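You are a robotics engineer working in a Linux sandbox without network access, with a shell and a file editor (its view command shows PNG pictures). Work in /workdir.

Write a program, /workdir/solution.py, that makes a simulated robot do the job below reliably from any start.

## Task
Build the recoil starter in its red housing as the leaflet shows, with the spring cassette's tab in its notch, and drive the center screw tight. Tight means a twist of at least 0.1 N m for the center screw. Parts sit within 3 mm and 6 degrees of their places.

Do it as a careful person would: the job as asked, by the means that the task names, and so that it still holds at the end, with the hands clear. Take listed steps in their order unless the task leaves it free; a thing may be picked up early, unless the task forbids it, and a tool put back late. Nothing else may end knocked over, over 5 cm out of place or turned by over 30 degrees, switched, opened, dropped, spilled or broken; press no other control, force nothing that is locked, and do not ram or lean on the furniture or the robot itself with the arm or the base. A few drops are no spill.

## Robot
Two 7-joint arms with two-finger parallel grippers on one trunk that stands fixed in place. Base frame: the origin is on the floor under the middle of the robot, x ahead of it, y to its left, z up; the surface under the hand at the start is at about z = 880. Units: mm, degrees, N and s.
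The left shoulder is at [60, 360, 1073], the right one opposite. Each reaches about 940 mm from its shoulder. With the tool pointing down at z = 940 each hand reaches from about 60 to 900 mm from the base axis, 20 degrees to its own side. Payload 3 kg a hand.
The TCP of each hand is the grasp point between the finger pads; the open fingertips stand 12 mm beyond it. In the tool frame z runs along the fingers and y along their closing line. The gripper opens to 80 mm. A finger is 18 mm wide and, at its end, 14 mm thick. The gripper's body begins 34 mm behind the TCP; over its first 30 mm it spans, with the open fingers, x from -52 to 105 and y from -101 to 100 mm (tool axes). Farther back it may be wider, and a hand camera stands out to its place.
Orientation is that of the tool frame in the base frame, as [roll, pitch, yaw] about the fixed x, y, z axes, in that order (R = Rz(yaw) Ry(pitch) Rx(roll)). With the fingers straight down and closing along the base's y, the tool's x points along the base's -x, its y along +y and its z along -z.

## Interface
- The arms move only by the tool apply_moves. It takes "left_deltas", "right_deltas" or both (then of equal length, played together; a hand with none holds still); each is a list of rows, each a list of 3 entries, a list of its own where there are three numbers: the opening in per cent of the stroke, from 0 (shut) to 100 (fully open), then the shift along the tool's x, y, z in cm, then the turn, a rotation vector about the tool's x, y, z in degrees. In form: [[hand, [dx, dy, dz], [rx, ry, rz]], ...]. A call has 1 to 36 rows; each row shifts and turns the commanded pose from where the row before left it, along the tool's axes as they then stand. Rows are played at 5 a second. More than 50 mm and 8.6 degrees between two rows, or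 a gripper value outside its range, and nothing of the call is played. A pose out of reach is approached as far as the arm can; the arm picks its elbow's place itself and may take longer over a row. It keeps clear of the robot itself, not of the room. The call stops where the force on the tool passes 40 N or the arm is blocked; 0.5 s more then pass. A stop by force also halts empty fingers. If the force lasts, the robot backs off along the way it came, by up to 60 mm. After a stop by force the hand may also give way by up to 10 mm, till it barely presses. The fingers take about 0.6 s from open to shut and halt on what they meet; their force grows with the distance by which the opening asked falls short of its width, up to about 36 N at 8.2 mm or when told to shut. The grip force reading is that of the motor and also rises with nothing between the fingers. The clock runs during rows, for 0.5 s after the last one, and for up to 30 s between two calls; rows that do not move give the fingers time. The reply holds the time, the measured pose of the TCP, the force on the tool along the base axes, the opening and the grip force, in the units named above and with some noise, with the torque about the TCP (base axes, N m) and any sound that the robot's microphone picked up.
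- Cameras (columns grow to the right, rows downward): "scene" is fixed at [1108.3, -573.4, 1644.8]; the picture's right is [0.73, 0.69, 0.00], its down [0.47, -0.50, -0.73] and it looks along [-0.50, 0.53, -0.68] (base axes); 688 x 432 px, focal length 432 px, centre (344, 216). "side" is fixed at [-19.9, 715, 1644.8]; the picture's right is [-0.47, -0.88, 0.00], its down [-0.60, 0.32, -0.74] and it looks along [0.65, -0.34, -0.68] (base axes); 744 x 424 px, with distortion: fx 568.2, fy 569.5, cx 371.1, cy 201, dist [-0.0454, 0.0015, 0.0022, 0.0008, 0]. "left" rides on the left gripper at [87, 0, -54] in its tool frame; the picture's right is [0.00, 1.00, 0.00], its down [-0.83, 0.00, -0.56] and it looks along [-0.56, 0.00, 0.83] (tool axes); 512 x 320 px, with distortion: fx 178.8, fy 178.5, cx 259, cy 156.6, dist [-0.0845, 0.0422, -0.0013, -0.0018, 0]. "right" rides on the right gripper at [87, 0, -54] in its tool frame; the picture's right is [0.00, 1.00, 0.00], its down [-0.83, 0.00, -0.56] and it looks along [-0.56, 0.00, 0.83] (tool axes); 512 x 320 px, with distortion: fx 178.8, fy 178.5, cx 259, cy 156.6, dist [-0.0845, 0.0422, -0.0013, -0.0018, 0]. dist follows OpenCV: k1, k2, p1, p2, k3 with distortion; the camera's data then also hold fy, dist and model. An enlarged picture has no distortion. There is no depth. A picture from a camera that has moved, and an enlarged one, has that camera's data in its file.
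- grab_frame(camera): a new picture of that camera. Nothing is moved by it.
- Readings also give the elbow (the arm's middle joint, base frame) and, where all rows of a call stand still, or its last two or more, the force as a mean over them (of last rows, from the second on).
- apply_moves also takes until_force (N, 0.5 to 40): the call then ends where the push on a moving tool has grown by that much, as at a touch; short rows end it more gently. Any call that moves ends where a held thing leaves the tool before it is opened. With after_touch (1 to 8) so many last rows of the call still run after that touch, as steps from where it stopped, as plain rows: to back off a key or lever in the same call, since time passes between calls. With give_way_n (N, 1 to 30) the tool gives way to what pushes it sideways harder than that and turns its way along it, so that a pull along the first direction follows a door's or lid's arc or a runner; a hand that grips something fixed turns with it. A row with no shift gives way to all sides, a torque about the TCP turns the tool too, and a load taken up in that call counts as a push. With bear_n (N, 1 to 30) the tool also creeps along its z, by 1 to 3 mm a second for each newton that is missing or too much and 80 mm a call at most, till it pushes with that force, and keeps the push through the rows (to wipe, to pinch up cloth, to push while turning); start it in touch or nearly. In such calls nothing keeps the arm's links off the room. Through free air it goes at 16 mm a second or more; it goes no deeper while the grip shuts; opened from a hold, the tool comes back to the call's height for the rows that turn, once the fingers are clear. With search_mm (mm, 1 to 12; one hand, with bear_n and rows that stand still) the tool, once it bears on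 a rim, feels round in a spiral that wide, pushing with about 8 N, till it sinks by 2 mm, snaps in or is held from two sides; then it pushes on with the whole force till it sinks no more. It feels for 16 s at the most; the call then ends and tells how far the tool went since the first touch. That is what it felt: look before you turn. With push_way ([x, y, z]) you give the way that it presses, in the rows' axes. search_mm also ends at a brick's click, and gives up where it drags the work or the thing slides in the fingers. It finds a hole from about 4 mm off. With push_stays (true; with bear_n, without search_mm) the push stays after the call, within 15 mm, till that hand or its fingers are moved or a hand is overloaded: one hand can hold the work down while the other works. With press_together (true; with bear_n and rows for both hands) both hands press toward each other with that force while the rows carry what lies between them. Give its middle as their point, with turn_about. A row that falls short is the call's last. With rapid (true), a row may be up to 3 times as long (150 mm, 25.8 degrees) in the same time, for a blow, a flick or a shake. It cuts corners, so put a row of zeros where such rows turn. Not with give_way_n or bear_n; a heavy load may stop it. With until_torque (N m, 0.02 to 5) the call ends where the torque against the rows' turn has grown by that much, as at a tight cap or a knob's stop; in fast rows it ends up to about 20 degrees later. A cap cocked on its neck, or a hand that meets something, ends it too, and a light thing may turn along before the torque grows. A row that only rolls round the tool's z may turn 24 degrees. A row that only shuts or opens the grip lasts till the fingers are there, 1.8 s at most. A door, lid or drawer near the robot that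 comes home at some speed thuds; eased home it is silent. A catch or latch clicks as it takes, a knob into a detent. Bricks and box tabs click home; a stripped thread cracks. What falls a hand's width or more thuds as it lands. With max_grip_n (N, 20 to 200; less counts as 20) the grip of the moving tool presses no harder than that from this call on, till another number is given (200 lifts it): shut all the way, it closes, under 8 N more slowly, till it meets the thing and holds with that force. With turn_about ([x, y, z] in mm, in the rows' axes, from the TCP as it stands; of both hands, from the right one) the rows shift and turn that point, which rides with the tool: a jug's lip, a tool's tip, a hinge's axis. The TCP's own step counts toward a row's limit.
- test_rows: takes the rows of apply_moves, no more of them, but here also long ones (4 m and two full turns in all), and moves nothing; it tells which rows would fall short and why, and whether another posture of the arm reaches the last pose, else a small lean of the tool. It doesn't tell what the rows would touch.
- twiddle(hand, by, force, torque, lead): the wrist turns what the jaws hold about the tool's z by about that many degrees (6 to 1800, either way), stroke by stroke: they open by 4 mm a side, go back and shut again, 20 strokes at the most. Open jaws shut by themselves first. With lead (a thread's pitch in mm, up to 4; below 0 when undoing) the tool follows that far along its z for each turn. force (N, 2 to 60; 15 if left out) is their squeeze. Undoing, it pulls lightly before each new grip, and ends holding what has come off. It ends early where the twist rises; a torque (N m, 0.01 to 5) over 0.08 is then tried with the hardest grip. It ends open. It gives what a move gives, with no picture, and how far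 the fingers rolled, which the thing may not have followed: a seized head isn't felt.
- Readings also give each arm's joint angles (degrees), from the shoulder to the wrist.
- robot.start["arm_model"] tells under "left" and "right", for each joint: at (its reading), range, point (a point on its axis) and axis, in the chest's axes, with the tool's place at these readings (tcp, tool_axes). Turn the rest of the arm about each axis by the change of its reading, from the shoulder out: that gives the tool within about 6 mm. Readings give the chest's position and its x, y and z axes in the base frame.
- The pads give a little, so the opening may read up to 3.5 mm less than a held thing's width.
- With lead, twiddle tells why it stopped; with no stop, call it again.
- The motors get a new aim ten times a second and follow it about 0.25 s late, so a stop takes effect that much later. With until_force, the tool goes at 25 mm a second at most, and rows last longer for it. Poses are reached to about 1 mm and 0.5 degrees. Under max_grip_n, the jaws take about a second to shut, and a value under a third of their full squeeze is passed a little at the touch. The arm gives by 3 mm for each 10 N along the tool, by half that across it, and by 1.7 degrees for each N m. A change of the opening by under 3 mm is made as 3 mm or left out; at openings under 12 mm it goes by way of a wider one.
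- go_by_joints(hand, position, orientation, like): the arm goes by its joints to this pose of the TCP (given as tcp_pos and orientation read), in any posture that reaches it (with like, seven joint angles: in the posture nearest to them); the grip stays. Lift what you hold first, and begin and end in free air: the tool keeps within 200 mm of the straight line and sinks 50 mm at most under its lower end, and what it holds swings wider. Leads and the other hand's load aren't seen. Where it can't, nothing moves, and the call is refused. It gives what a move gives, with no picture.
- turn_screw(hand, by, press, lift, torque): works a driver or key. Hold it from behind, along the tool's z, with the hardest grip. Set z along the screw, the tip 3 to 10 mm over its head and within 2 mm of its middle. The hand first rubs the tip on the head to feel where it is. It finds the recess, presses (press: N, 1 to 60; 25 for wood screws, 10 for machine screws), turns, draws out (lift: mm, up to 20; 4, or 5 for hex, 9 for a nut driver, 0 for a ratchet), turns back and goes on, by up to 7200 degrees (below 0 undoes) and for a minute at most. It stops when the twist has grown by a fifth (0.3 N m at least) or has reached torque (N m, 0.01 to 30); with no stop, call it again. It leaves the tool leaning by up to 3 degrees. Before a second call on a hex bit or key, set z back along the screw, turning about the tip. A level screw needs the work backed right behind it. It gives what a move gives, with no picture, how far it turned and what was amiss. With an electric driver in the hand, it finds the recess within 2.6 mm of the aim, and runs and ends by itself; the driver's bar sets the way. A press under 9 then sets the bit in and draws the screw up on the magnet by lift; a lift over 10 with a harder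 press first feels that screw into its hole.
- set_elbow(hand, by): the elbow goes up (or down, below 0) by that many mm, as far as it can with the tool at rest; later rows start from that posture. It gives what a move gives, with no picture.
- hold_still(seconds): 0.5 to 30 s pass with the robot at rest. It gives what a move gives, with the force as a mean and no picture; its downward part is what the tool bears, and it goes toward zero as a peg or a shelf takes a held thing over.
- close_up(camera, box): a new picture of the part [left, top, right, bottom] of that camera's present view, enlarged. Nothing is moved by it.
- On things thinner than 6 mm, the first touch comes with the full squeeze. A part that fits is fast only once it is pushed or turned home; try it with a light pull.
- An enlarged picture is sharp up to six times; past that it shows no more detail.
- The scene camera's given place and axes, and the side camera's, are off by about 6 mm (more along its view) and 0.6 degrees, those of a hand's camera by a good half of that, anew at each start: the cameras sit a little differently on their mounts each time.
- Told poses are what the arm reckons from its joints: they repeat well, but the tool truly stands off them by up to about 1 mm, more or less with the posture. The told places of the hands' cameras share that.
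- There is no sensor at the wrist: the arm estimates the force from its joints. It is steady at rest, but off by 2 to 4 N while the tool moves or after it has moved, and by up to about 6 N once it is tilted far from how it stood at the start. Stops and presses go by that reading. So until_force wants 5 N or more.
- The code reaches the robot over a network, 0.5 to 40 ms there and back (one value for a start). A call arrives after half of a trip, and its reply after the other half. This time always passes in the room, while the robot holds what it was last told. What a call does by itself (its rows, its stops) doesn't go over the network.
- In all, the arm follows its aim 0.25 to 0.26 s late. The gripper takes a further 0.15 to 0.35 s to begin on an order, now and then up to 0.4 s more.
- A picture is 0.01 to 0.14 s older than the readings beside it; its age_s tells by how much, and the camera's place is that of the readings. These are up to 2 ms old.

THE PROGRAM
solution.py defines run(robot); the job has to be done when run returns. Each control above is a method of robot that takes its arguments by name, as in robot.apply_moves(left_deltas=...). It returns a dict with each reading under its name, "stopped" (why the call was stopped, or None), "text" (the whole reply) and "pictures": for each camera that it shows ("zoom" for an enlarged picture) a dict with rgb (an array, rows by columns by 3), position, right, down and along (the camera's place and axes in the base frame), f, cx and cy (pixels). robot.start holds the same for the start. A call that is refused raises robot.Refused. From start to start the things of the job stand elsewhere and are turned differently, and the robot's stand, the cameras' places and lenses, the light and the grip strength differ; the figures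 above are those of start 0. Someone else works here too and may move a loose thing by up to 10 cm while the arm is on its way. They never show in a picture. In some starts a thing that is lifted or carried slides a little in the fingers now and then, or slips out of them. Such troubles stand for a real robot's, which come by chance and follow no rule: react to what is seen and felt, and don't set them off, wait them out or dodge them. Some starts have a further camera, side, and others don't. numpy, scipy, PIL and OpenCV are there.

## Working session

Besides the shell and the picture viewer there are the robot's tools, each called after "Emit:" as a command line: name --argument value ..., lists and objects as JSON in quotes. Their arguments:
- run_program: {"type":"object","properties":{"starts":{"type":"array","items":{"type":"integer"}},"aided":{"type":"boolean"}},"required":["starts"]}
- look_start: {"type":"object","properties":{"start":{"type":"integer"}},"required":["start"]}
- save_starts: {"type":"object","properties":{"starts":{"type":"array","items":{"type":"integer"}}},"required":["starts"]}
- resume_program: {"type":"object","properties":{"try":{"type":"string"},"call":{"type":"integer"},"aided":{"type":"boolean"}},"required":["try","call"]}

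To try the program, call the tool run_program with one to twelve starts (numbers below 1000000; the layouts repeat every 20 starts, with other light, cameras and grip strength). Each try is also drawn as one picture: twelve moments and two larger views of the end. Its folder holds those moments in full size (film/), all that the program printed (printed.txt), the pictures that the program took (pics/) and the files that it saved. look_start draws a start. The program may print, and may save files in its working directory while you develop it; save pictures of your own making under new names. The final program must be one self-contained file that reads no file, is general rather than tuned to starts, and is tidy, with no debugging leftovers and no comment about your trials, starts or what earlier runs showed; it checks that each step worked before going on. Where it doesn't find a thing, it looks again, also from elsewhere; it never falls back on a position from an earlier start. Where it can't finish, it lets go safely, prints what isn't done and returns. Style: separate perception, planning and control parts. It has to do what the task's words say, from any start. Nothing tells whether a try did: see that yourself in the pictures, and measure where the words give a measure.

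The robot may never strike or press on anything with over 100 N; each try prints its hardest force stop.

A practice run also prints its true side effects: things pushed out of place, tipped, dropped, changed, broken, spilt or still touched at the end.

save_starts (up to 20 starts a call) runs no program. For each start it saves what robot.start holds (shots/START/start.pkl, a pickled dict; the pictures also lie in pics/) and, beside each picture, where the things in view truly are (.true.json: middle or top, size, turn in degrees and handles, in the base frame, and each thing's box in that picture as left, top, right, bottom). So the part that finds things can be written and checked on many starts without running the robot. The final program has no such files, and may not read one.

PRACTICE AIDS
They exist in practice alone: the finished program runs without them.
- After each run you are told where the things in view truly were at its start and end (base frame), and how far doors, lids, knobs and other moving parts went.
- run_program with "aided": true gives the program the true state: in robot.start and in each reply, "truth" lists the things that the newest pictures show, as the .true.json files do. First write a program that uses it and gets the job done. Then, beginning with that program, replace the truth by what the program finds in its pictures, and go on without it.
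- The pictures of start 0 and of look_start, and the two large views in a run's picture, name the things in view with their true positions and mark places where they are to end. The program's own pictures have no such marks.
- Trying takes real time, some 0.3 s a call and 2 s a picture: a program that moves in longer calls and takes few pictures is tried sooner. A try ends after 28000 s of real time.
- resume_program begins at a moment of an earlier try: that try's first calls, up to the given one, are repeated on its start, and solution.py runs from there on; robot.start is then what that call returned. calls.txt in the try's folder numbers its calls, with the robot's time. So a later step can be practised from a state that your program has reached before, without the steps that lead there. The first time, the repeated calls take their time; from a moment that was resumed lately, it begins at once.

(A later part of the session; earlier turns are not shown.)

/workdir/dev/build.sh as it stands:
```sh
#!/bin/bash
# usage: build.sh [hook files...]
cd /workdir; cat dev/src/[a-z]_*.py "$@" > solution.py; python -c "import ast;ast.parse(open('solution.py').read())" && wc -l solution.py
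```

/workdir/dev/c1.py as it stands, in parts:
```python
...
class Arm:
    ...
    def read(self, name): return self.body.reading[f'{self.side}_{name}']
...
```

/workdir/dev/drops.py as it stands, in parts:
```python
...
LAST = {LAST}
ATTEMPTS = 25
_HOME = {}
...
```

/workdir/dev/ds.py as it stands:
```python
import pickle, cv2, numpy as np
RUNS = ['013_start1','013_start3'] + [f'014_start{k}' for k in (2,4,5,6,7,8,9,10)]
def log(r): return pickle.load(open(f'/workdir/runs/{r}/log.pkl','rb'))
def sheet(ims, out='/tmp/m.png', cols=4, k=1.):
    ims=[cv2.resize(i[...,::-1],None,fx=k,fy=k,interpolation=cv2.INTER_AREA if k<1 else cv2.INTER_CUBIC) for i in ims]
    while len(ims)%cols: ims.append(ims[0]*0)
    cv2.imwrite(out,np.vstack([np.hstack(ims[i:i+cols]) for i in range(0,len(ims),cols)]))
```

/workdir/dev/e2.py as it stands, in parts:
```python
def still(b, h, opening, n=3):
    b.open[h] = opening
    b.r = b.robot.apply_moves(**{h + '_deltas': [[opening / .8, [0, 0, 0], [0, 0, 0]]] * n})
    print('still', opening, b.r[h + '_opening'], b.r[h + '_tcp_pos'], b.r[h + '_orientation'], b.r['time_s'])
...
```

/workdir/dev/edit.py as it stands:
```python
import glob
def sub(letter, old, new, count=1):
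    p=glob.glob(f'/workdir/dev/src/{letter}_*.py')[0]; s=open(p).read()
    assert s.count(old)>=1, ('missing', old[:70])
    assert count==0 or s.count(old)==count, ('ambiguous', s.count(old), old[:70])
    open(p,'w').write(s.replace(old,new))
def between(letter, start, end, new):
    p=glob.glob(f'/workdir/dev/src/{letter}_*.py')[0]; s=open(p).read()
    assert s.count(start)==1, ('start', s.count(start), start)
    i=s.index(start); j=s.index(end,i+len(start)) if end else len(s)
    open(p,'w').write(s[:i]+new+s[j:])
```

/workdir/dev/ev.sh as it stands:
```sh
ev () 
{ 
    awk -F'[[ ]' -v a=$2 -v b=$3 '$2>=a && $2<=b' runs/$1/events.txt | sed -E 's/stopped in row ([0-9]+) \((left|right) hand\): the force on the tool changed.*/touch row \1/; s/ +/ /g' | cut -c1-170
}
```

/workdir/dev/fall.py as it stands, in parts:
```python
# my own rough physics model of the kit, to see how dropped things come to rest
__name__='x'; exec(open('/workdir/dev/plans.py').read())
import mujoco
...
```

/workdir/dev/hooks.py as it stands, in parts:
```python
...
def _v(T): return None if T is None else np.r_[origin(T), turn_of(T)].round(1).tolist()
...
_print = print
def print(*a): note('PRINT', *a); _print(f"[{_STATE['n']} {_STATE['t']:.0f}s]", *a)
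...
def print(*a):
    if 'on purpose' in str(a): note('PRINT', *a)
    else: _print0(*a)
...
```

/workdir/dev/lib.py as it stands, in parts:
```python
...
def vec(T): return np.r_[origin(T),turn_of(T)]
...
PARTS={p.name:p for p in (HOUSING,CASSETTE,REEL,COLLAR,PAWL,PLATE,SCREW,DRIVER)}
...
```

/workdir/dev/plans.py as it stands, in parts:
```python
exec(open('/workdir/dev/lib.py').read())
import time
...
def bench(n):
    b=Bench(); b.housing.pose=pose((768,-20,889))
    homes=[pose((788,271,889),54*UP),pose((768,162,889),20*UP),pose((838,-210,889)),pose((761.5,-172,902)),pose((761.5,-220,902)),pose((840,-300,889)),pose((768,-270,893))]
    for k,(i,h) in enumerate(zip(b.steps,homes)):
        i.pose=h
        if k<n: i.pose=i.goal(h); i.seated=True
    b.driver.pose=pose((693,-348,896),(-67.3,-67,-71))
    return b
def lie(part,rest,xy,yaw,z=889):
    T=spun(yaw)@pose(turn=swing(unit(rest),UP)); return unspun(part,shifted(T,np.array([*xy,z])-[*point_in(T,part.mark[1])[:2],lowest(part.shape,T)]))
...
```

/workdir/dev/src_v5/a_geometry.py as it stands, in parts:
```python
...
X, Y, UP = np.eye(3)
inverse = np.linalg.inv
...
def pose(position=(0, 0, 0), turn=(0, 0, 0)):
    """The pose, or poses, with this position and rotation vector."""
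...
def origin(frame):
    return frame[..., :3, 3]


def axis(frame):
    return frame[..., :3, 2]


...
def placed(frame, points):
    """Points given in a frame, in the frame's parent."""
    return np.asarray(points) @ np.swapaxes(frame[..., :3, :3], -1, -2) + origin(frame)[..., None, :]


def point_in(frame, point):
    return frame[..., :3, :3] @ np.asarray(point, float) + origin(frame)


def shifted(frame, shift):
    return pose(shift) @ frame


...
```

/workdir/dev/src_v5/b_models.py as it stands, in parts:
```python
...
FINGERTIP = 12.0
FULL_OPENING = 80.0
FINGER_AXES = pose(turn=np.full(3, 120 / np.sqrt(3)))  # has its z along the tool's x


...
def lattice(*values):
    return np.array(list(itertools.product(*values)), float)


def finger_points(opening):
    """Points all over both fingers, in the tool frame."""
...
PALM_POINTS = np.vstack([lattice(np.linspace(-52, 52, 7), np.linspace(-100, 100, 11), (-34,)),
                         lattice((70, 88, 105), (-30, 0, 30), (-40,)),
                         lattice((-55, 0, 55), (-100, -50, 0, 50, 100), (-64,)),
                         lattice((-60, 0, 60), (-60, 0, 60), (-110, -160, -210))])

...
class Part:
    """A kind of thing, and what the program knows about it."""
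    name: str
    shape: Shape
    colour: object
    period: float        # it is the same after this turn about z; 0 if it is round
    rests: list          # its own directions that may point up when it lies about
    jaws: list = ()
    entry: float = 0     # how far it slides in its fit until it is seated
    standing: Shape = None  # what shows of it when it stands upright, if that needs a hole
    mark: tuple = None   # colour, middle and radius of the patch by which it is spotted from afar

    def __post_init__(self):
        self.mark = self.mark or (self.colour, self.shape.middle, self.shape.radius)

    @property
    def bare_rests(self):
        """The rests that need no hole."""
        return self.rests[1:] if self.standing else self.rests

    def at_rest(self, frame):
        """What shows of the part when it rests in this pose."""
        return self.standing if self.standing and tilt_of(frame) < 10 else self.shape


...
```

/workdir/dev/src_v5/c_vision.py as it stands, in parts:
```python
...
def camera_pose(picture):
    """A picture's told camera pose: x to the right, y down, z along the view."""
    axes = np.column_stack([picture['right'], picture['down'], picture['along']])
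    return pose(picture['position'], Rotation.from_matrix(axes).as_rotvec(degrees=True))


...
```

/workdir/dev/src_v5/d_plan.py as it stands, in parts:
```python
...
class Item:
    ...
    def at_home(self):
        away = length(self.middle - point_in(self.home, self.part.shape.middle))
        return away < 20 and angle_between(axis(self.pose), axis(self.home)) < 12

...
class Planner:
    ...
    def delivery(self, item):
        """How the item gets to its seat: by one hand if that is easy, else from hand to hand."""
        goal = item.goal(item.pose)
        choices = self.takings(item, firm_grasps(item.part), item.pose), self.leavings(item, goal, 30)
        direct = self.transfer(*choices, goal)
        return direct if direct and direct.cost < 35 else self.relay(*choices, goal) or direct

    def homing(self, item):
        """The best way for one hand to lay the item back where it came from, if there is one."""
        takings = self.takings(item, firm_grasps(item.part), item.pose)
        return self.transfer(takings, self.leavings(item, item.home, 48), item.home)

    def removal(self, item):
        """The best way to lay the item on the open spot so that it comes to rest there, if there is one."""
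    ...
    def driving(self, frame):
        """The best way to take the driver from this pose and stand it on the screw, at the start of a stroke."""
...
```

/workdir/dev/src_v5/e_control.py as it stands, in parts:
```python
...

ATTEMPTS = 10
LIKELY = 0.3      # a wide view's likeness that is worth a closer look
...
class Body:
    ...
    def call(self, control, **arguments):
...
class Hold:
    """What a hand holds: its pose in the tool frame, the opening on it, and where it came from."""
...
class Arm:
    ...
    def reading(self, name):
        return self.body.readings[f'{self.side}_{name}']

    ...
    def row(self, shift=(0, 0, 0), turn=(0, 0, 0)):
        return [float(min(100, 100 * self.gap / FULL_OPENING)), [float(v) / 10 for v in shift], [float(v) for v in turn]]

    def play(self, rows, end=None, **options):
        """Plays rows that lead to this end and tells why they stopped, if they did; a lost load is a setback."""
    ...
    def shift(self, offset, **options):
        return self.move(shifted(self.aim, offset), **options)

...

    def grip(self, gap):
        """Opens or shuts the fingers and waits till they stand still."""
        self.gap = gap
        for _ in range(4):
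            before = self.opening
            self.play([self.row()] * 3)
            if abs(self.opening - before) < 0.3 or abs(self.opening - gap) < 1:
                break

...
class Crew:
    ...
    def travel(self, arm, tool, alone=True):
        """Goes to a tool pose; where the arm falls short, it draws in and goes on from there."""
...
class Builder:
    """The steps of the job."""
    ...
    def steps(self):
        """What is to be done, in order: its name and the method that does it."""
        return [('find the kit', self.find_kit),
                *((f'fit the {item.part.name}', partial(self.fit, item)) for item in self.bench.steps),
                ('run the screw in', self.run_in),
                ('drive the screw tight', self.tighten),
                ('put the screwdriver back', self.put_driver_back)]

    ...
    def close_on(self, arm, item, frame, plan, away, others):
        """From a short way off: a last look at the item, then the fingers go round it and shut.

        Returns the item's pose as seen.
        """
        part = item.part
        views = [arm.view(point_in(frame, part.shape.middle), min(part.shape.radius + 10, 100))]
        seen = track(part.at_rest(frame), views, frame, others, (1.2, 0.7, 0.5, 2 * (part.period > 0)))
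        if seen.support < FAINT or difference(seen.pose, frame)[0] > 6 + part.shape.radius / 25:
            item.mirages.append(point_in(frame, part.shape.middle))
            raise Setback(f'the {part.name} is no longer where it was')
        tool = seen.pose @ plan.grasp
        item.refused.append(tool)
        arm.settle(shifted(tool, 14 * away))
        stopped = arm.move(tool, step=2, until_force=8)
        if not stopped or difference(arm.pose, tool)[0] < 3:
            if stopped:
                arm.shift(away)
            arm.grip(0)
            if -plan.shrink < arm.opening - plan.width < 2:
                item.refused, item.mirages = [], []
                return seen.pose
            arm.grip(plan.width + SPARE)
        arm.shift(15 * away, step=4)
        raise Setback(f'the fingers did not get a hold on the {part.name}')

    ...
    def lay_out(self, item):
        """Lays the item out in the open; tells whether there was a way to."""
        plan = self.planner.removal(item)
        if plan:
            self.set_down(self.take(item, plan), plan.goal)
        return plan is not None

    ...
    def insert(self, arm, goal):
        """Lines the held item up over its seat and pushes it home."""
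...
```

```bash
cd /workdir; cat > /tmp/x.py <<'E'
def _run(robot):
    b = Builder(robot); bench = b.bench
    arm = b.crew.arms['left']
    _print(_v(arm.pose), axis(arm.pose), arm.pose[:3,0], arm.opening, arm.reading('force'), arm.reading('joint angles'))
    _print('palm low', placed(arm.pose, PALM_POINTS)[np.argsort(placed(arm.pose, PALM_POINTS)[:,2])[:2]], 'finger low', placed(arm.pose, finger_points(40))[:,2].min())
    for k in range(9):
        s = arm.shift(-2*UP, step=2)
        _print(origin(arm.pose), origin(arm.aim)[2].round(1), arm.reading('force'), arm.reading('moment'), s)
        if arm.reading('force')[2] > 20: break
    for c in ('scene','side'):
        try:
            p = robot.grab_frame(camera=c)['pictures'][c]
            l = point_in(inverse(camera_pose(p)), origin(arm.pose)); u = np.array([p['cx'],p['cy']]) + p['f']*l[:2]/l[2]
            z = robot.close_up(camera=c, box=[int(u[0]-60),int(u[1]-45),int(u[0]+60),int(u[1]+30)])['pictures']['zoom']
            cv2.imwrite(c+'_z.png', z['rgb'][...,::-1])
        except Exception as e: _print(e)
E
dev/build.sh dev/hooks.py /tmp/x.py dev/resume.py
```

```text
2171 solution.py
```

Emit:
resume_program --try "033_start30" --call 599 --aided true

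```text
start 30: the program ran to its end; ended at 964 s after 16 calls; force stops 0; side effects: wj rs housing is still touched; picture: runs/037_start30/film.png
truly, at the start (base frame, mm): spring cassette middle [785.0, 268.0, 894.0], turned -35.0 degrees; rope reel middle [768.0, 162.0, 902.0], turned -70.0 degrees; starter pawl middle [772.0, -172.0, 902.0], turned -90.0 degrees; starter pawl middle [772.0, -220.0, 902.0], turned -90.0 degrees; friction collar middle [838.0, -210.0, 894.0], turned -90.0 degrees; friction plate middle [840.0, -300.0, 894.0], turned -90.0 degrees; cross screwdriver middle [694.0, -248.0, 904.0], turned -90.0 degrees; maple block middle [770.0, -590.0, 915.0], turned 100.0 degrees
truly, at the end (base frame, mm): rope reel middle [769.0, -20.0, 917.0], turned -90.0 degrees; starter pawl middle [771.0, -39.0, 927.0], turned -91.0 degrees; friction plate middle [768.0, -20.0, 943.0], turned -90.0 degrees; cross screwdriver middle [544.0, 0.0, 895.0], turned 174.0 degrees; starter job board middle [768.0, -20.0, 903.0], turned -90.0 degrees; starter housing middle [778.0, -1.0, 915.0], turned -90.0 degrees; locks drawer middle [579.0, 0.0, 670.0], slid to 0.0 (shut 0.0, open 352.0); tire inflator pressure dial middle [922.0, 5.0, 940.0], turned to 0.0 degrees (shut 0.0, open 120.0); tire inflator start button middle [929.0, -50.0, 928.0], slid to -0.0 (shut 0.0, open 4.0); starter leaflet middle [673.0, 630.0, 1013.0], turned -63.0 degrees; tire inflator middle [988.0, -50.0, 961.0], turned -90.0 degrees; tire inflator air chuck middle [990.0, -130.0, 1022.0], turned -90.0 degrees; measuring drawer middle [579.0, 480.0, 670.0], slid to 0.0 (shut 0.0, open 352.0); tire inflator hose middle [991.0, -254.0, 942.0]
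truly, parts that move: measuring drawer slides from 0 (shut) to 352 (open) mm: 0 at the start, 0 to 0 on the way, 0 at the end; spanners drawer slides from 0 (shut) to 352 (open) mm: 0 at the start, 0 to 0 on the way, 0 at the end; tire inflator pressure dial turns from 0 (shut) to 120 (open) degrees: 0 at the start, 0 to 0 on the way, 0 at the end; tire inflator start button slides from 0 (shut) to 4 (open) mm: -0 at the start, -0 to -0 on the way, -0 at the end; locks drawer slides from 0 (shut) to 352 (open) mm: 0 at the start, 0 to 0 on the way, 0 at the end; arbor press lever turns from 0 (shut) to 110 (open) degrees: -0 at the start, -0 to -0 on the way, -0 at the end
[530.1, 310.1, 1089.3, 0.2, 179.9, -0.0] [ 0. -0. -1.] [-1.  0. -0.] 0.0 [-0.5, -0.7, 1.0] [31.0, -14.9, -23.5, 130.9, -6.6, 62.9, 11.1]
palm low [[ 478.1  330.2 1123.2]
 [ 478.1  350.2 1123.2]] finger low 1077.2878009784793
[ 529.9  310.1 1087.3] 1087.3 [-0.7, -0.9, 2.1] [0.06, -0.13, -0.13] None
[ 530.5  310.7 1085.2] 1085.3 [-0.4, -0.3, 3.7] [-0.04, -0.03, -0.08] None
[ 530.2  310.5 1083.5] 1083.3 [-1.1, -0.5, 2.8] [-0.03, -0.12, -0.1] None
[ 529.9  310.6 1081.4] 1081.3 [0.1, 0.0, 2.9] [-0.08, -0.06, -0.07] None
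[ 529.9  310.2 1079.4] 1079.3 [0.0, -0.4, 1.7] [-0.12, 0.0, -0.05] None
[ 529.8  310.3 1077.3] 1077.3 [0.3, -0.4, 2.1] [-0.11, 0.05, -0.07] None
[ 529.3  310.2 1075. ] 1075.3 [-0.7, -0.1, 2.5] [-0.11, -0.06, -0.07] None
[ 529.9  310.5 1073.3] 1073.3 [0.2, -0.3, 2.4] [-0.07, 0.03, 0.02] None
[ 529.9  309.2 1071.6] 1071.3 [1.3, 0.3, 2.5] [-0.11, 0.18, 0.06] None
```

```bash
cd /workdir; sed -i "s/arms\['left'\]/arms['right']/" /tmp/x.py; dev/build.sh dev/hooks.py /tmp/x.py dev/resume.py
```

```text
2171 solution.py
```

Emit:
resume_program --try "033_start30" --call 599

```text
start 30: the program ran to its end; ended at 961 s after 13 calls; force stops 0; side effects: wj rs housing is still touched; picture: runs/038_start30/film.png
truly, at the start (base frame, mm): spring cassette middle [785.0, 268.0, 894.0], turned -35.0 degrees; rope reel middle [768.0, 162.0, 902.0], turned -70.0 degrees; starter pawl middle [772.0, -172.0, 902.0], turned -90.0 degrees; starter pawl middle [772.0, -220.0, 902.0], turned -90.0 degrees; friction collar middle [838.0, -210.0, 894.0], turned -90.0 degrees; friction plate middle [840.0, -300.0, 894.0], turned -90.0 degrees; cross screwdriver middle [694.0, -248.0, 904.0], turned -90.0 degrees; maple block middle [770.0, -590.0, 915.0], turned 100.0 degrees
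truly, at the end (base frame, mm): rope reel middle [769.0, -20.0, 917.0], turned -90.0 degrees; starter pawl middle [771.0, -39.0, 927.0], turned -91.0 degrees; friction plate middle [768.0, -20.0, 943.0], turned -90.0 degrees; cross screwdriver middle [544.0, 0.0, 895.0], turned 174.0 degrees; starter job board middle [768.0, -20.0, 903.0], turned -90.0 degrees; starter housing middle [778.0, -1.0, 915.0], turned -90.0 degrees; locks drawer middle [579.0, 0.0, 670.0], slid to 0.0 (shut 0.0, open 352.0); tire inflator pressure dial middle [922.0, 5.0, 940.0], turned to 0.0 degrees (shut 0.0, open 120.0); tire inflator start button middle [929.0, -50.0, 928.0], slid to -0.0 (shut 0.0, open 4.0); starter leaflet middle [673.0, 630.0, 1013.0], turned -63.0 degrees; tire inflator middle [988.0, -50.0, 961.0], turned -90.0 degrees; tire inflator air chuck middle [990.0, -130.0, 1022.0], turned -90.0 degrees; tire inflator hose middle [991.0, -254.0, 942.0]
truly, parts that move: locks drawer slides from 0 (shut) to 352 (open) mm: 0 at the start, 0 to 0 on the way, 0 at the end; tire inflator pressure dial turns from 0 (shut) to 120 (open) degrees: 0 at the start, 0 to 0 on the way, 0 at the end; tire inflator start button slides from 0 (shut) to 4 (open) mm: -0 at the start, -0 to -0 on the way, -0 at the end
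[620.9, -7.2, 912.5, -5.9, -142.8, -2.1] [-0.6  0.1 -0.8] [-0.8  0.1  0.6] 40.1 [-1.1, -0.5, 6.7] [20.0, 54.5, 10.9, 58.3, 10.9, 99.2, 32.3]
palm low [[ 674.4 -112.   908.1]
 [ 676.   -92.1  908.1]] finger low 898.6620060499888
[621.5  -7.3 911.6] 910.5 [-3.8, -1.2, 10.0] [-0.03, -0.79, 0.01] None
[621.5  -7.  910.6] 908.5 [-3.5, -1.1, 11.4] [-0.04, -0.89, 0.02] None
[621.2  -6.3 909.1] 906.5 [-6.7, -1.7, 15.3] [-0.14, -1.25, -0.06] None
[621.   -6.1 908.1] 904.5 [-7.6, 0.5, 12.7] [-0.19, -1.01, 0.16] None
[621.1  -5.9 907.6] 907.6 [-9.5, -2.0, 16.9] [-0.15, -1.44, -0.09] None
[621.4  -5.6 906.5] 905.6 [-9.7, -3.2, 20.1] [-0.2, -1.6, -0.17] None
```

```bash
cd /workdir; ls runs/038_start30/*.png; python3 -c "
import cv2,glob,numpy as np
ims=[cv2.imread(f) for f in sorted(glob.glob('runs/038_start30/*_z.png'))]
ims=[cv2.resize(i,(800,int(800*i.shape[0]/i.shape[1]))) for i in ims]
h=min(i.shape[0] for i in ims)
cv2.imwrite('/tmp/m.png',np.hstack([i[:h] for i in ims]))"
```

```text
runs/038_start30/film.png
runs/038_start30/scene_z.png
runs/038_start30/side_z.png
```

View /tmp/m.png

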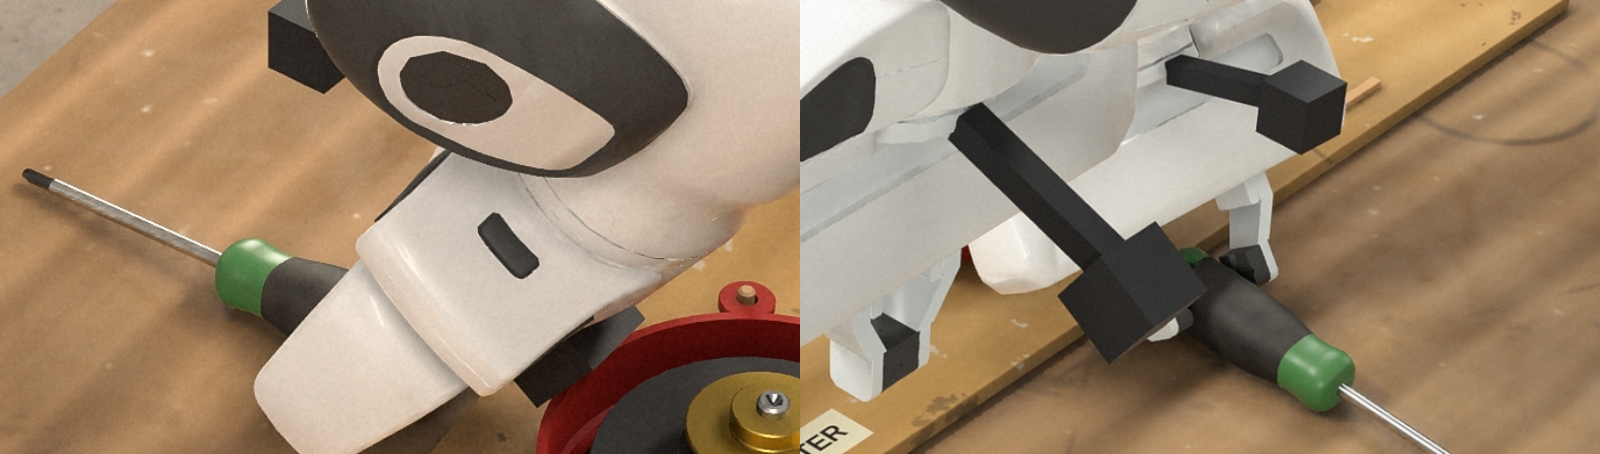

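```bash
cd /workdir; cat > /tmp/ed.py <<'E'
import sys; sys.path.insert(0,'/workdir/dev')
from edit import *
sub('b',"""                         lattice((-55, 0, 55), (-100, -50, 0, 50, 100), (-64,)),
""","""                         lattice((-54, 54), np.linspace(-100, 100, 7), (-44, -54, -64, -76, -90)),
                         lattice((0,), (-100, 100), (-49, -64)),
""")
sub('b',"""FULL_OPENING = 80.0
""","""FULL_OPENING = 80.0
GENTLE_GRIP, FULL_GRIP = 20, 200
""")
sub('b',"""    @property
    def bare_rests(self):""","""    @property
    def grip(self):
        \"\"\"A small part would shoot out of a hard grip if it slipped.\"\"\"
        return GENTLE_GRIP if self.shape.radius < 30 else FULL_GRIP

    @property
    def bare_rests(self):""")
sub('e',"""    def grip(self, gap):
        \"\"\"Opens or shuts the fingers and waits till they stand still.\"\"\"
        self.gap = gap
        for _ in range(4):
            before = self.opening
            self.play([self.row()] * 3)
""","""    def grip(self, gap, force=FULL_GRIP):
        \"\"\"Opens or shuts the fingers and waits till they stand still.\"\"\"
        self.gap = gap
        for _ in range(4):
            before = self.opening
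            self.play([self.row()] * 3, max_grip_n=force)
""")
sub('e',"            arm.grip(0)\n","            arm.grip(0, part.grip)\n")
sub('e',"ATTEMPTS = 10","ATTEMPTS = 25")
sub('e',"""        plan = self.planner.removal(item)
""","""        astray = item is self.bench.driver and not item.untouched and not item.at_home()
        plan = astray and self.planner.homing(item) or self.planner.removal(item)
""")
E
python3 /tmp/ed.py; sed -i 's/lambda r, dt, arm, gap: gap == 0 and note(.    grip., arm.opening)/lambda r, dt, arm, gap, *a: gap == 0 and note("    grip", arm.opening, arm.reading("finger_force"))/' dev/hooks.py; grep -n "'grip'" dev/hooks.py; OMP_NUM_THREADS=1 python3 -c "
import sys; sys.path.insert(0,'dev')
from lib import *
print({n:round(p.shape.radius,1) for n,p in PARTS.items()}, len(PALM_POINTS))"; cat dev/plans.py | head -40
```

```text
49:_wrap(Arm, 'grip', lambda r, dt, arm, gap, *a: gap == 0 and note("    grip", arm.opening, arm.reading("finger_force")))
{'housing': np.float64(106.2), 'spring cassette': np.float64(33.1), 'rope reel': np.float64(59.5), 'friction collar': np.float64(12.5), 'pawl': np.float64(16.9), 'friction plate': np.float64(27.8), 'center screw': np.float64(10.2), 'screwdriver': np.float64(102.3)} 187
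exec(open('/workdir/dev/lib.py').read())
import time
start=pickle.load(open('shots/0/start.pkl','rb'))
def bench(n):
    b=Bench(); b.housing.pose=pose((768,-20,889))
    homes=[pose((788,271,889),54*UP),pose((768,162,889),20*UP),pose((838,-210,889)),pose((761.5,-172,902)),pose((761.5,-220,902)),pose((840,-300,889)),pose((768,-270,893))]
    for k,(i,h) in enumerate(zip(b.steps,homes)):
        i.pose=h
        if k<n: i.pose=i.goal(h); i.seated=True
    b.driver.pose=pose((693,-348,896),(-67.3,-67,-71))
    return b
def lie(part,rest,xy,yaw,z=889):
    T=spun(yaw)@pose(turn=swing(unit(rest),UP)); return unspun(part,shifted(T,np.array([*xy,z])-[*point_in(T,part.mark[1])[:2],lowest(part.shape,T)]))
if __name__=='__main__':
  for n,rest,xy,yaw in [(2,UP,(838,-210),0),(3,Y,(755,-117),0),(3,-Y,(810,-150),100),(4,-UP,(730,-150),50),(6,X+.17*UP,(810,-200),30),(6,X+.17*UP,(730,-250),120),(6,-UP,(810,-200),0),(2,X,(830,-170),20),(5,-UP,(830,-250),0)]:
    b=bench(n); P=Planner(start,b); it=b.steps[n]; it.pose=lie(it.part,rest,xy,yaw)
    t=time.time(); p=P.delivery(it); print(it.part.name,rest,xy,'%.1fs'%(time.time()-t))
    if p is None: print('   NONE'); continue
    tilt=lambda T: angle_between(axis(T),-UP).round()
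    print('   ',p.side,p.width,'cost %.1f'%p.cost,'tilt',tilt(it.pose@p.grasp),'twist',P.reach[p.side].twist(it.pose@p.grasp).round(),P.reach[p.side].twist(p.goal@p.grasp).round(),'tcp',origin(p.grasp),axis(p.goal@p.grasp),origin(p.goal))
    if p.onward:
        o=p.onward; print('   ',o.side,o.width,'tilt',tilt(o.goal@o.grasp),'twist',P.reach[o.side].twist(p.goal@o.grasp).round(),P.reach[o.side].twist(o.goal@o.grasp).round(),'tcp',origin(o.grasp),axis(p.goal@o.grasp),'angle',angle_between(axis(p.grasp),axis(o.grasp)).round(),'crowd',crowding(p.grasp[None],o.grasp[None],(p.width,o.width)))
```

```bash
cd /workdir; cat > /tmp/ed.py <<'E'
import sys; sys.path.insert(0,'/workdir/dev')
from edit import *
sub('e',"def grip(self, gap, force=FULL_GRIP):","def grip(self, gap, **options):")
sub('e',"self.play([self.row()] * 3, max_grip_n=force)","self.play([self.row()] * 3, **options)")
sub('e',"arm.grip(0, part.grip)","arm.grip(0, max_grip_n=part.grip)")
sub('e',"not item.untouched and not item.at_home()","item.home is not None and not item.at_home()")
E
python3 /tmp/ed.py; sed -i 's/lambda r, dt, arm, gap, \*a: gap == 0/lambda r, dt, arm, gap, **k: gap == 0/' dev/hooks.py
cat > /tmp/t.py <<'E'
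import sys
src=open('/workdir/dev/plans.py').read().replace("exec(open('/workdir/dev/lib.py').read())","exec(open('/workdir/dev/lib.py').read().replace('dev/src/',sys.argv[1]))").replace("__name__=='__main__'","False")
exec(src)
for n in range(7):
    b=bench(n); P=Planner(start,b); it=b.steps[n]; t=time.time(); p=P.delivery(it)
    print(it.part.name,p.side,'%.1f'%p.cost,vec(p.grasp).round(1),bool(p.onward),'%.1fs'%(time.time()-t))
b=bench(7); P=Planner(start,b); p=P.driving(b.driver.pose); print(p.side,p.cost,vec(p.grasp))
b.driver.home=b.driver.pose
for T in (pose([444.3, 7.2, 886.4],[121.4, -5.0, 128.0]), pose([695.2, -308.5, 892.8],[ -66.7, -63.5, -74.2])):
    b.driver.pose=T
    for p in (P.driving(T),P.homing(b.driver)): print(p and (p.side,round(p.cost,1),vec(p.grasp)))
for n,rest,xy,yaw in [(3,Y,(755,-117),0),(3,Y,(540,0),30),(3,-Y,(540,0),100),(4,-UP,(540,0),50),(6,X+.17*UP,(540,0),30),(2,X,(830,-170),20),(5,-UP,(830,-250),0)]:
    b=bench(n); P=Planner(start,b); it=b.steps[n]; it.pose=lie(it.part,rest,xy,yaw,889 if xy[0]>660 else 880); p=P.delivery(it)
    print(it.part.name,p and (p.side,round(p.cost,1),vec(p.grasp).round(1),origin(p.goal).round(),p.onward and vec(p.onward.grasp).round(1)))
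E
export OMP_NUM_THREADS=1; python3 /tmp/t.py dev/src_v5/ > /tmp/a.txt & python3 /tmp/t.py dev/src/ > /tmp/b.txt; wait; cat /tmp/b.txt; echo; diff <(sed -E 's/ [0-9.]+s$//' /tmp/a.txt) <(sed -E 's/ [0-9.]+s$//' /tmp/b.txt) | grep '^<'
```

```text
spring cassette left 10.4 [ -0.6   0.6  17.5  67.1 162.   -2.9] False 2.3s
rope reel left 3.2 [ -0.7   0.2  28.5  22.8 173.5  -1. ] False 1.5s
friction collar right 2.3 [  0.    0.   14.5   0.  180.    0. ] False 1.3s
pawl right 5.6 [  10.2   -2.1   13.5  115.7 -137.9   -0. ] False 0.9s
pawl right 6.7 [ 10.2  -2.1  13.5 137.9 115.7   0. ] False 0.3s
friction plate right 2.7 [  0.   0.  17.   0. 180.   0.] False 2.3s
center screw right 2.2 [  0.    0.   22.5   0.  180.    0. ] False 2.0s
right 14.661335953180085 [   6.92   -0.    165.97 -163.14    0.     76.07]
None
('right', np.float64(1.2), array([   4.  ,   -0.  ,  168.  , -127.28,    0.  ,  127.28]))
None
('right', np.float64(2.3), array([   4.  ,   -0.  ,  168.  , -127.28,    0.  ,  127.28]))
pawl None
pawl ('left', np.float64(17.6), array([  15.6,    9.4,    4.5,  -10.7, -122. ,  122. ]), array([543.,  -0., 971.]), array([   9.8,   -4.1,   14.7, -107.9,  128.6,   14.2]))
pawl ('right', np.float64(21.5), array([ -0. ,  -9.5, -10.5, -69.3,  69.3,  69.3]), array([543.,  -0., 981.]), array([ 10.6,  -0.1,  14.7, 129.9, 109. , -17.1]))
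pawl ('right', np.float64(18.5), array([  0.,  -0., -11.,  -0.,   0., 180.]), array([ 543.,   -0., 1023.]), array([  10.1,   -2.8,   15. , -113.2,  134.9,    4.9]))
center screw ('left', np.float64(19.4), array([   9.9,   -0. ,    2.7, -137.9,    0. ,  115.7]), array([543.,  -0., 974.]), array([ -4. ,   0. ,  24.6,   0. , 155. ,  -0. ]))
friction collar ('right', np.float64(11.5), array([ 14. ,   0. ,   4.8,  69.3, -69.3, -69.3]), array([543.,  -0., 968.]), array([ -2.1,   0. ,  15.7,   0. , 165. ,  -0. ]))
friction plate ('right', np.float64(18.5), array([  0. ,  -0. ,  -5.5,  -0. ,   0. , 180. ]), array([ 543.,   -0., 1028.]), array([ -0.5,  -0.5,  17. , -67.1, 162. ,   2.9]))

< spring cassette left 10.3 [ -0.6   0.6  17.5  67.1 162.   -2.9] False
< right 12.85608939175236 [   6.91   -0.    169.88 -163.14    0.     76.07]
< ('right', np.float64(20.6), array([   5.35,   -0.  ,  176.4 , -163.14,    0.  ,   76.07]))
< pawl ('right', np.float64(21.4), array([ -0. ,  -9.5, -10.5, -69.3,  69.3,  69.3]), array([543.,  -0., 981.]), array([ 10.6,  -0.1,  14.7, 129.9, 109. , -17.1]))
< pawl ('right', np.float64(18.2), array([  1.1,  -0. , -10.9, -15.7,   0. , 179.3]), array([ 543.,   -0., 1018.]), array([  10.1,   -2.8,   15. , -113.2,  134.9,    4.9]))
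< friction collar ('right', np.float64(11.6), array([ 14. ,   0. ,   4.8,  69.3, -69.3, -69.3]), array([543.,  -0., 968.]), array([ -2.1,   0. ,  15.7,   0. , 165. ,  -0. ]))
< friction plate ('right', np.float64(18.5), array([  0. ,  -0. ,  -5.5,  -0. ,   0. , 180. ]), array([ 543.,   -0., 1030.]), array([ -0.3,  -0.6,  17. , -87.8, 152.1,   3.8]))
```

```bash
cd /workdir; . dev/ev.sh; ev 033_start30 470 484 | cut -c1-200; cat > /tmp/x0.py <<'E'
def _run(robot):
    b = Builder(robot); bench = b.bench
    bench.housing.pose = pose([768, -20, 889]); bench.screw.pose = pose([768,-20,934]); bench.screw.seated=True
    arm = b.crew.arms['right']; item = bench.driver
    def where():
        r = b.crew.body.call('close_up', camera='scene', box=[0, 0, 688, 432])
        return [(t['centre'], t['tilt']) for t in _STATE['truth'] if 'driver' in t['name']]
    grasp = pose([5.0, -0.0, 172.2], [-163.1, 0.0, 76.1])
    frame = shifted(arm.pose, -14*UP) @ inverse(grasp)
    _print(arm.shift(-(14 + DEEPER) * UP, step=2, until_force=8), origin(arm.pose))
    arm.grip(0)
    _print('opening', arm.opening, arm.reading('finger_force'))
    arm.hold = Hold(item, inverse(arm.pose) @ frame, arm.opening, frame)
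    try:
        arm.shift(16 * UP, step=4)
        b.crew.travel(arm, shifted(pose([767.8, -20.1, 952.1],[ -0.0, -0.0, -91.3]) @ inverse(arm.hold.frame), 14*UP), alone=False)
        _print('arrived', arm.opening, where())
    except Setback as e:
        _print(e, _STATE['t'], _v(arm.pose), where())
E
sed 's/DEEPER/4/' /tmp/x0.py > /tmp/x.py; dev/build.sh dev/hooks.py /tmp/x.py dev/resume.py
```

```text
[473 763s] #90 identify screwdriver examine sup 0.72 [692.9, -348.4, 896.6, -67.3, -67.0, -70.8] d [ 0.3 0.5 0.1 -0. 0. 0.2] 0.5s
[476 769s] #91 track screwdriver close_on sup 0.93 [693.8, -347.8, 896.0, -67.3, -66.7, -71.1] d [ 0.9 0.6 -0.6 0.3 0. -0.2] 0.1s
[481 774s] settled [-0.2 -0. 0. ] [0.1 0.1 0.2]
[484 778s] grip 32.8
2182 solution.py
```

Emit:
resume_program --try "033_start30" --call 481 --aided true

```text
start 30: the program ran to its end; ended at 784 s after 10 calls; force stops 0; side effects: none; picture: runs/039_start30/film.png
truly, at the start (base frame, mm): spring cassette middle [785.0, 268.0, 894.0], turned -35.0 degrees; rope reel middle [768.0, 162.0, 902.0], turned -70.0 degrees; starter pawl middle [772.0, -172.0, 902.0], turned -90.0 degrees; starter pawl middle [772.0, -220.0, 902.0], turned -90.0 degrees; friction collar middle [838.0, -210.0, 894.0], turned -90.0 degrees; friction plate middle [840.0, -300.0, 894.0], turned -90.0 degrees; cross screwdriver middle [694.0, -248.0, 904.0], turned -90.0 degrees; maple block middle [770.0, -590.0, 915.0], turned 100.0 degrees
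truly, at the end (base frame, mm): spring cassette middle [764.0, -21.0, 899.0], turned -90.0 degrees; rope reel middle [769.0, -20.0, 917.0], turned -90.0 degrees; starter pawl middle [766.0, -2.0, 927.0], turned 91.0 degrees; starter pawl middle [771.0, -39.0, 927.0], turned -90.0 degrees; friction collar middle [769.0, -21.0, 932.0], turned -119.0 degrees; friction plate middle [768.0, -20.0, 943.0], turned -90.0 degrees; cross screwdriver middle [696.0, -207.0, 905.0], turned -91.0 degrees; starter job board middle [768.0, -20.0, 903.0], turned -90.0 degrees; starter housing middle [777.0, -1.0, 915.0], turned -90.0 degrees; tire inflator start button middle [929.0, -50.0, 928.0], slid to -0.0 (shut 0.0, open 4.0); tire inflator pressure dial middle [922.0, 5.0, 940.0], turned to 0.0 degrees (shut 0.0, open 120.0); tire inflator air chuck middle [990.0, -130.0, 1022.0], turned -90.0 degrees; tire inflator middle [988.0, -50.0, 961.0], turned -90.0 degrees; tire inflator hose middle [991.0, -254.0, 942.0]; starter leaflet middle [673.0, 630.0, 1013.0], turned -63.0 degrees; locks drawer middle [579.0, 0.0, 670.0], slid to 0.0 (shut 0.0, open 352.0)
truly, parts that move: measuring drawer slides from 0 (shut) to 352 (open) mm: 0 at the start, 0 to 0 on the way, 0 at the end; spanners drawer slides from 0 (shut) to 352 (open) mm: 0 at the start, 0 to 0 on the way, 0 at the end; tire inflator pressure dial turns from 0 (shut) to 120 (open) degrees: 0 at the start, 0 to 0 on the way, 0 at the end; tire inflator start button slides from 0 (shut) to 4 (open) mm: -0 at the start, -0 to -0 on the way, -0 at the end; locks drawer slides from 0 (shut) to 352 (open) mm: 0 at the start, 0 to 0 on the way, 0 at the end; arbor press lever turns from 0 (shut) to 110 (open) degrees: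 -0 at the start, -0 to -0 on the way, -0 at the end
None [ 694.8 -176.1  908.5]
opening 32.8 28.8
the screwdriver slipped out of the fingers 783.6 [714.6, -134.2, 1030.9, 117.4, -118.7, 18.3] [([696.0, -207.0, 905.0], 42)]
```

```bash
cd /workdir; dev/build.sh dev/hooks.py
```

```text
2154 solution.py
```

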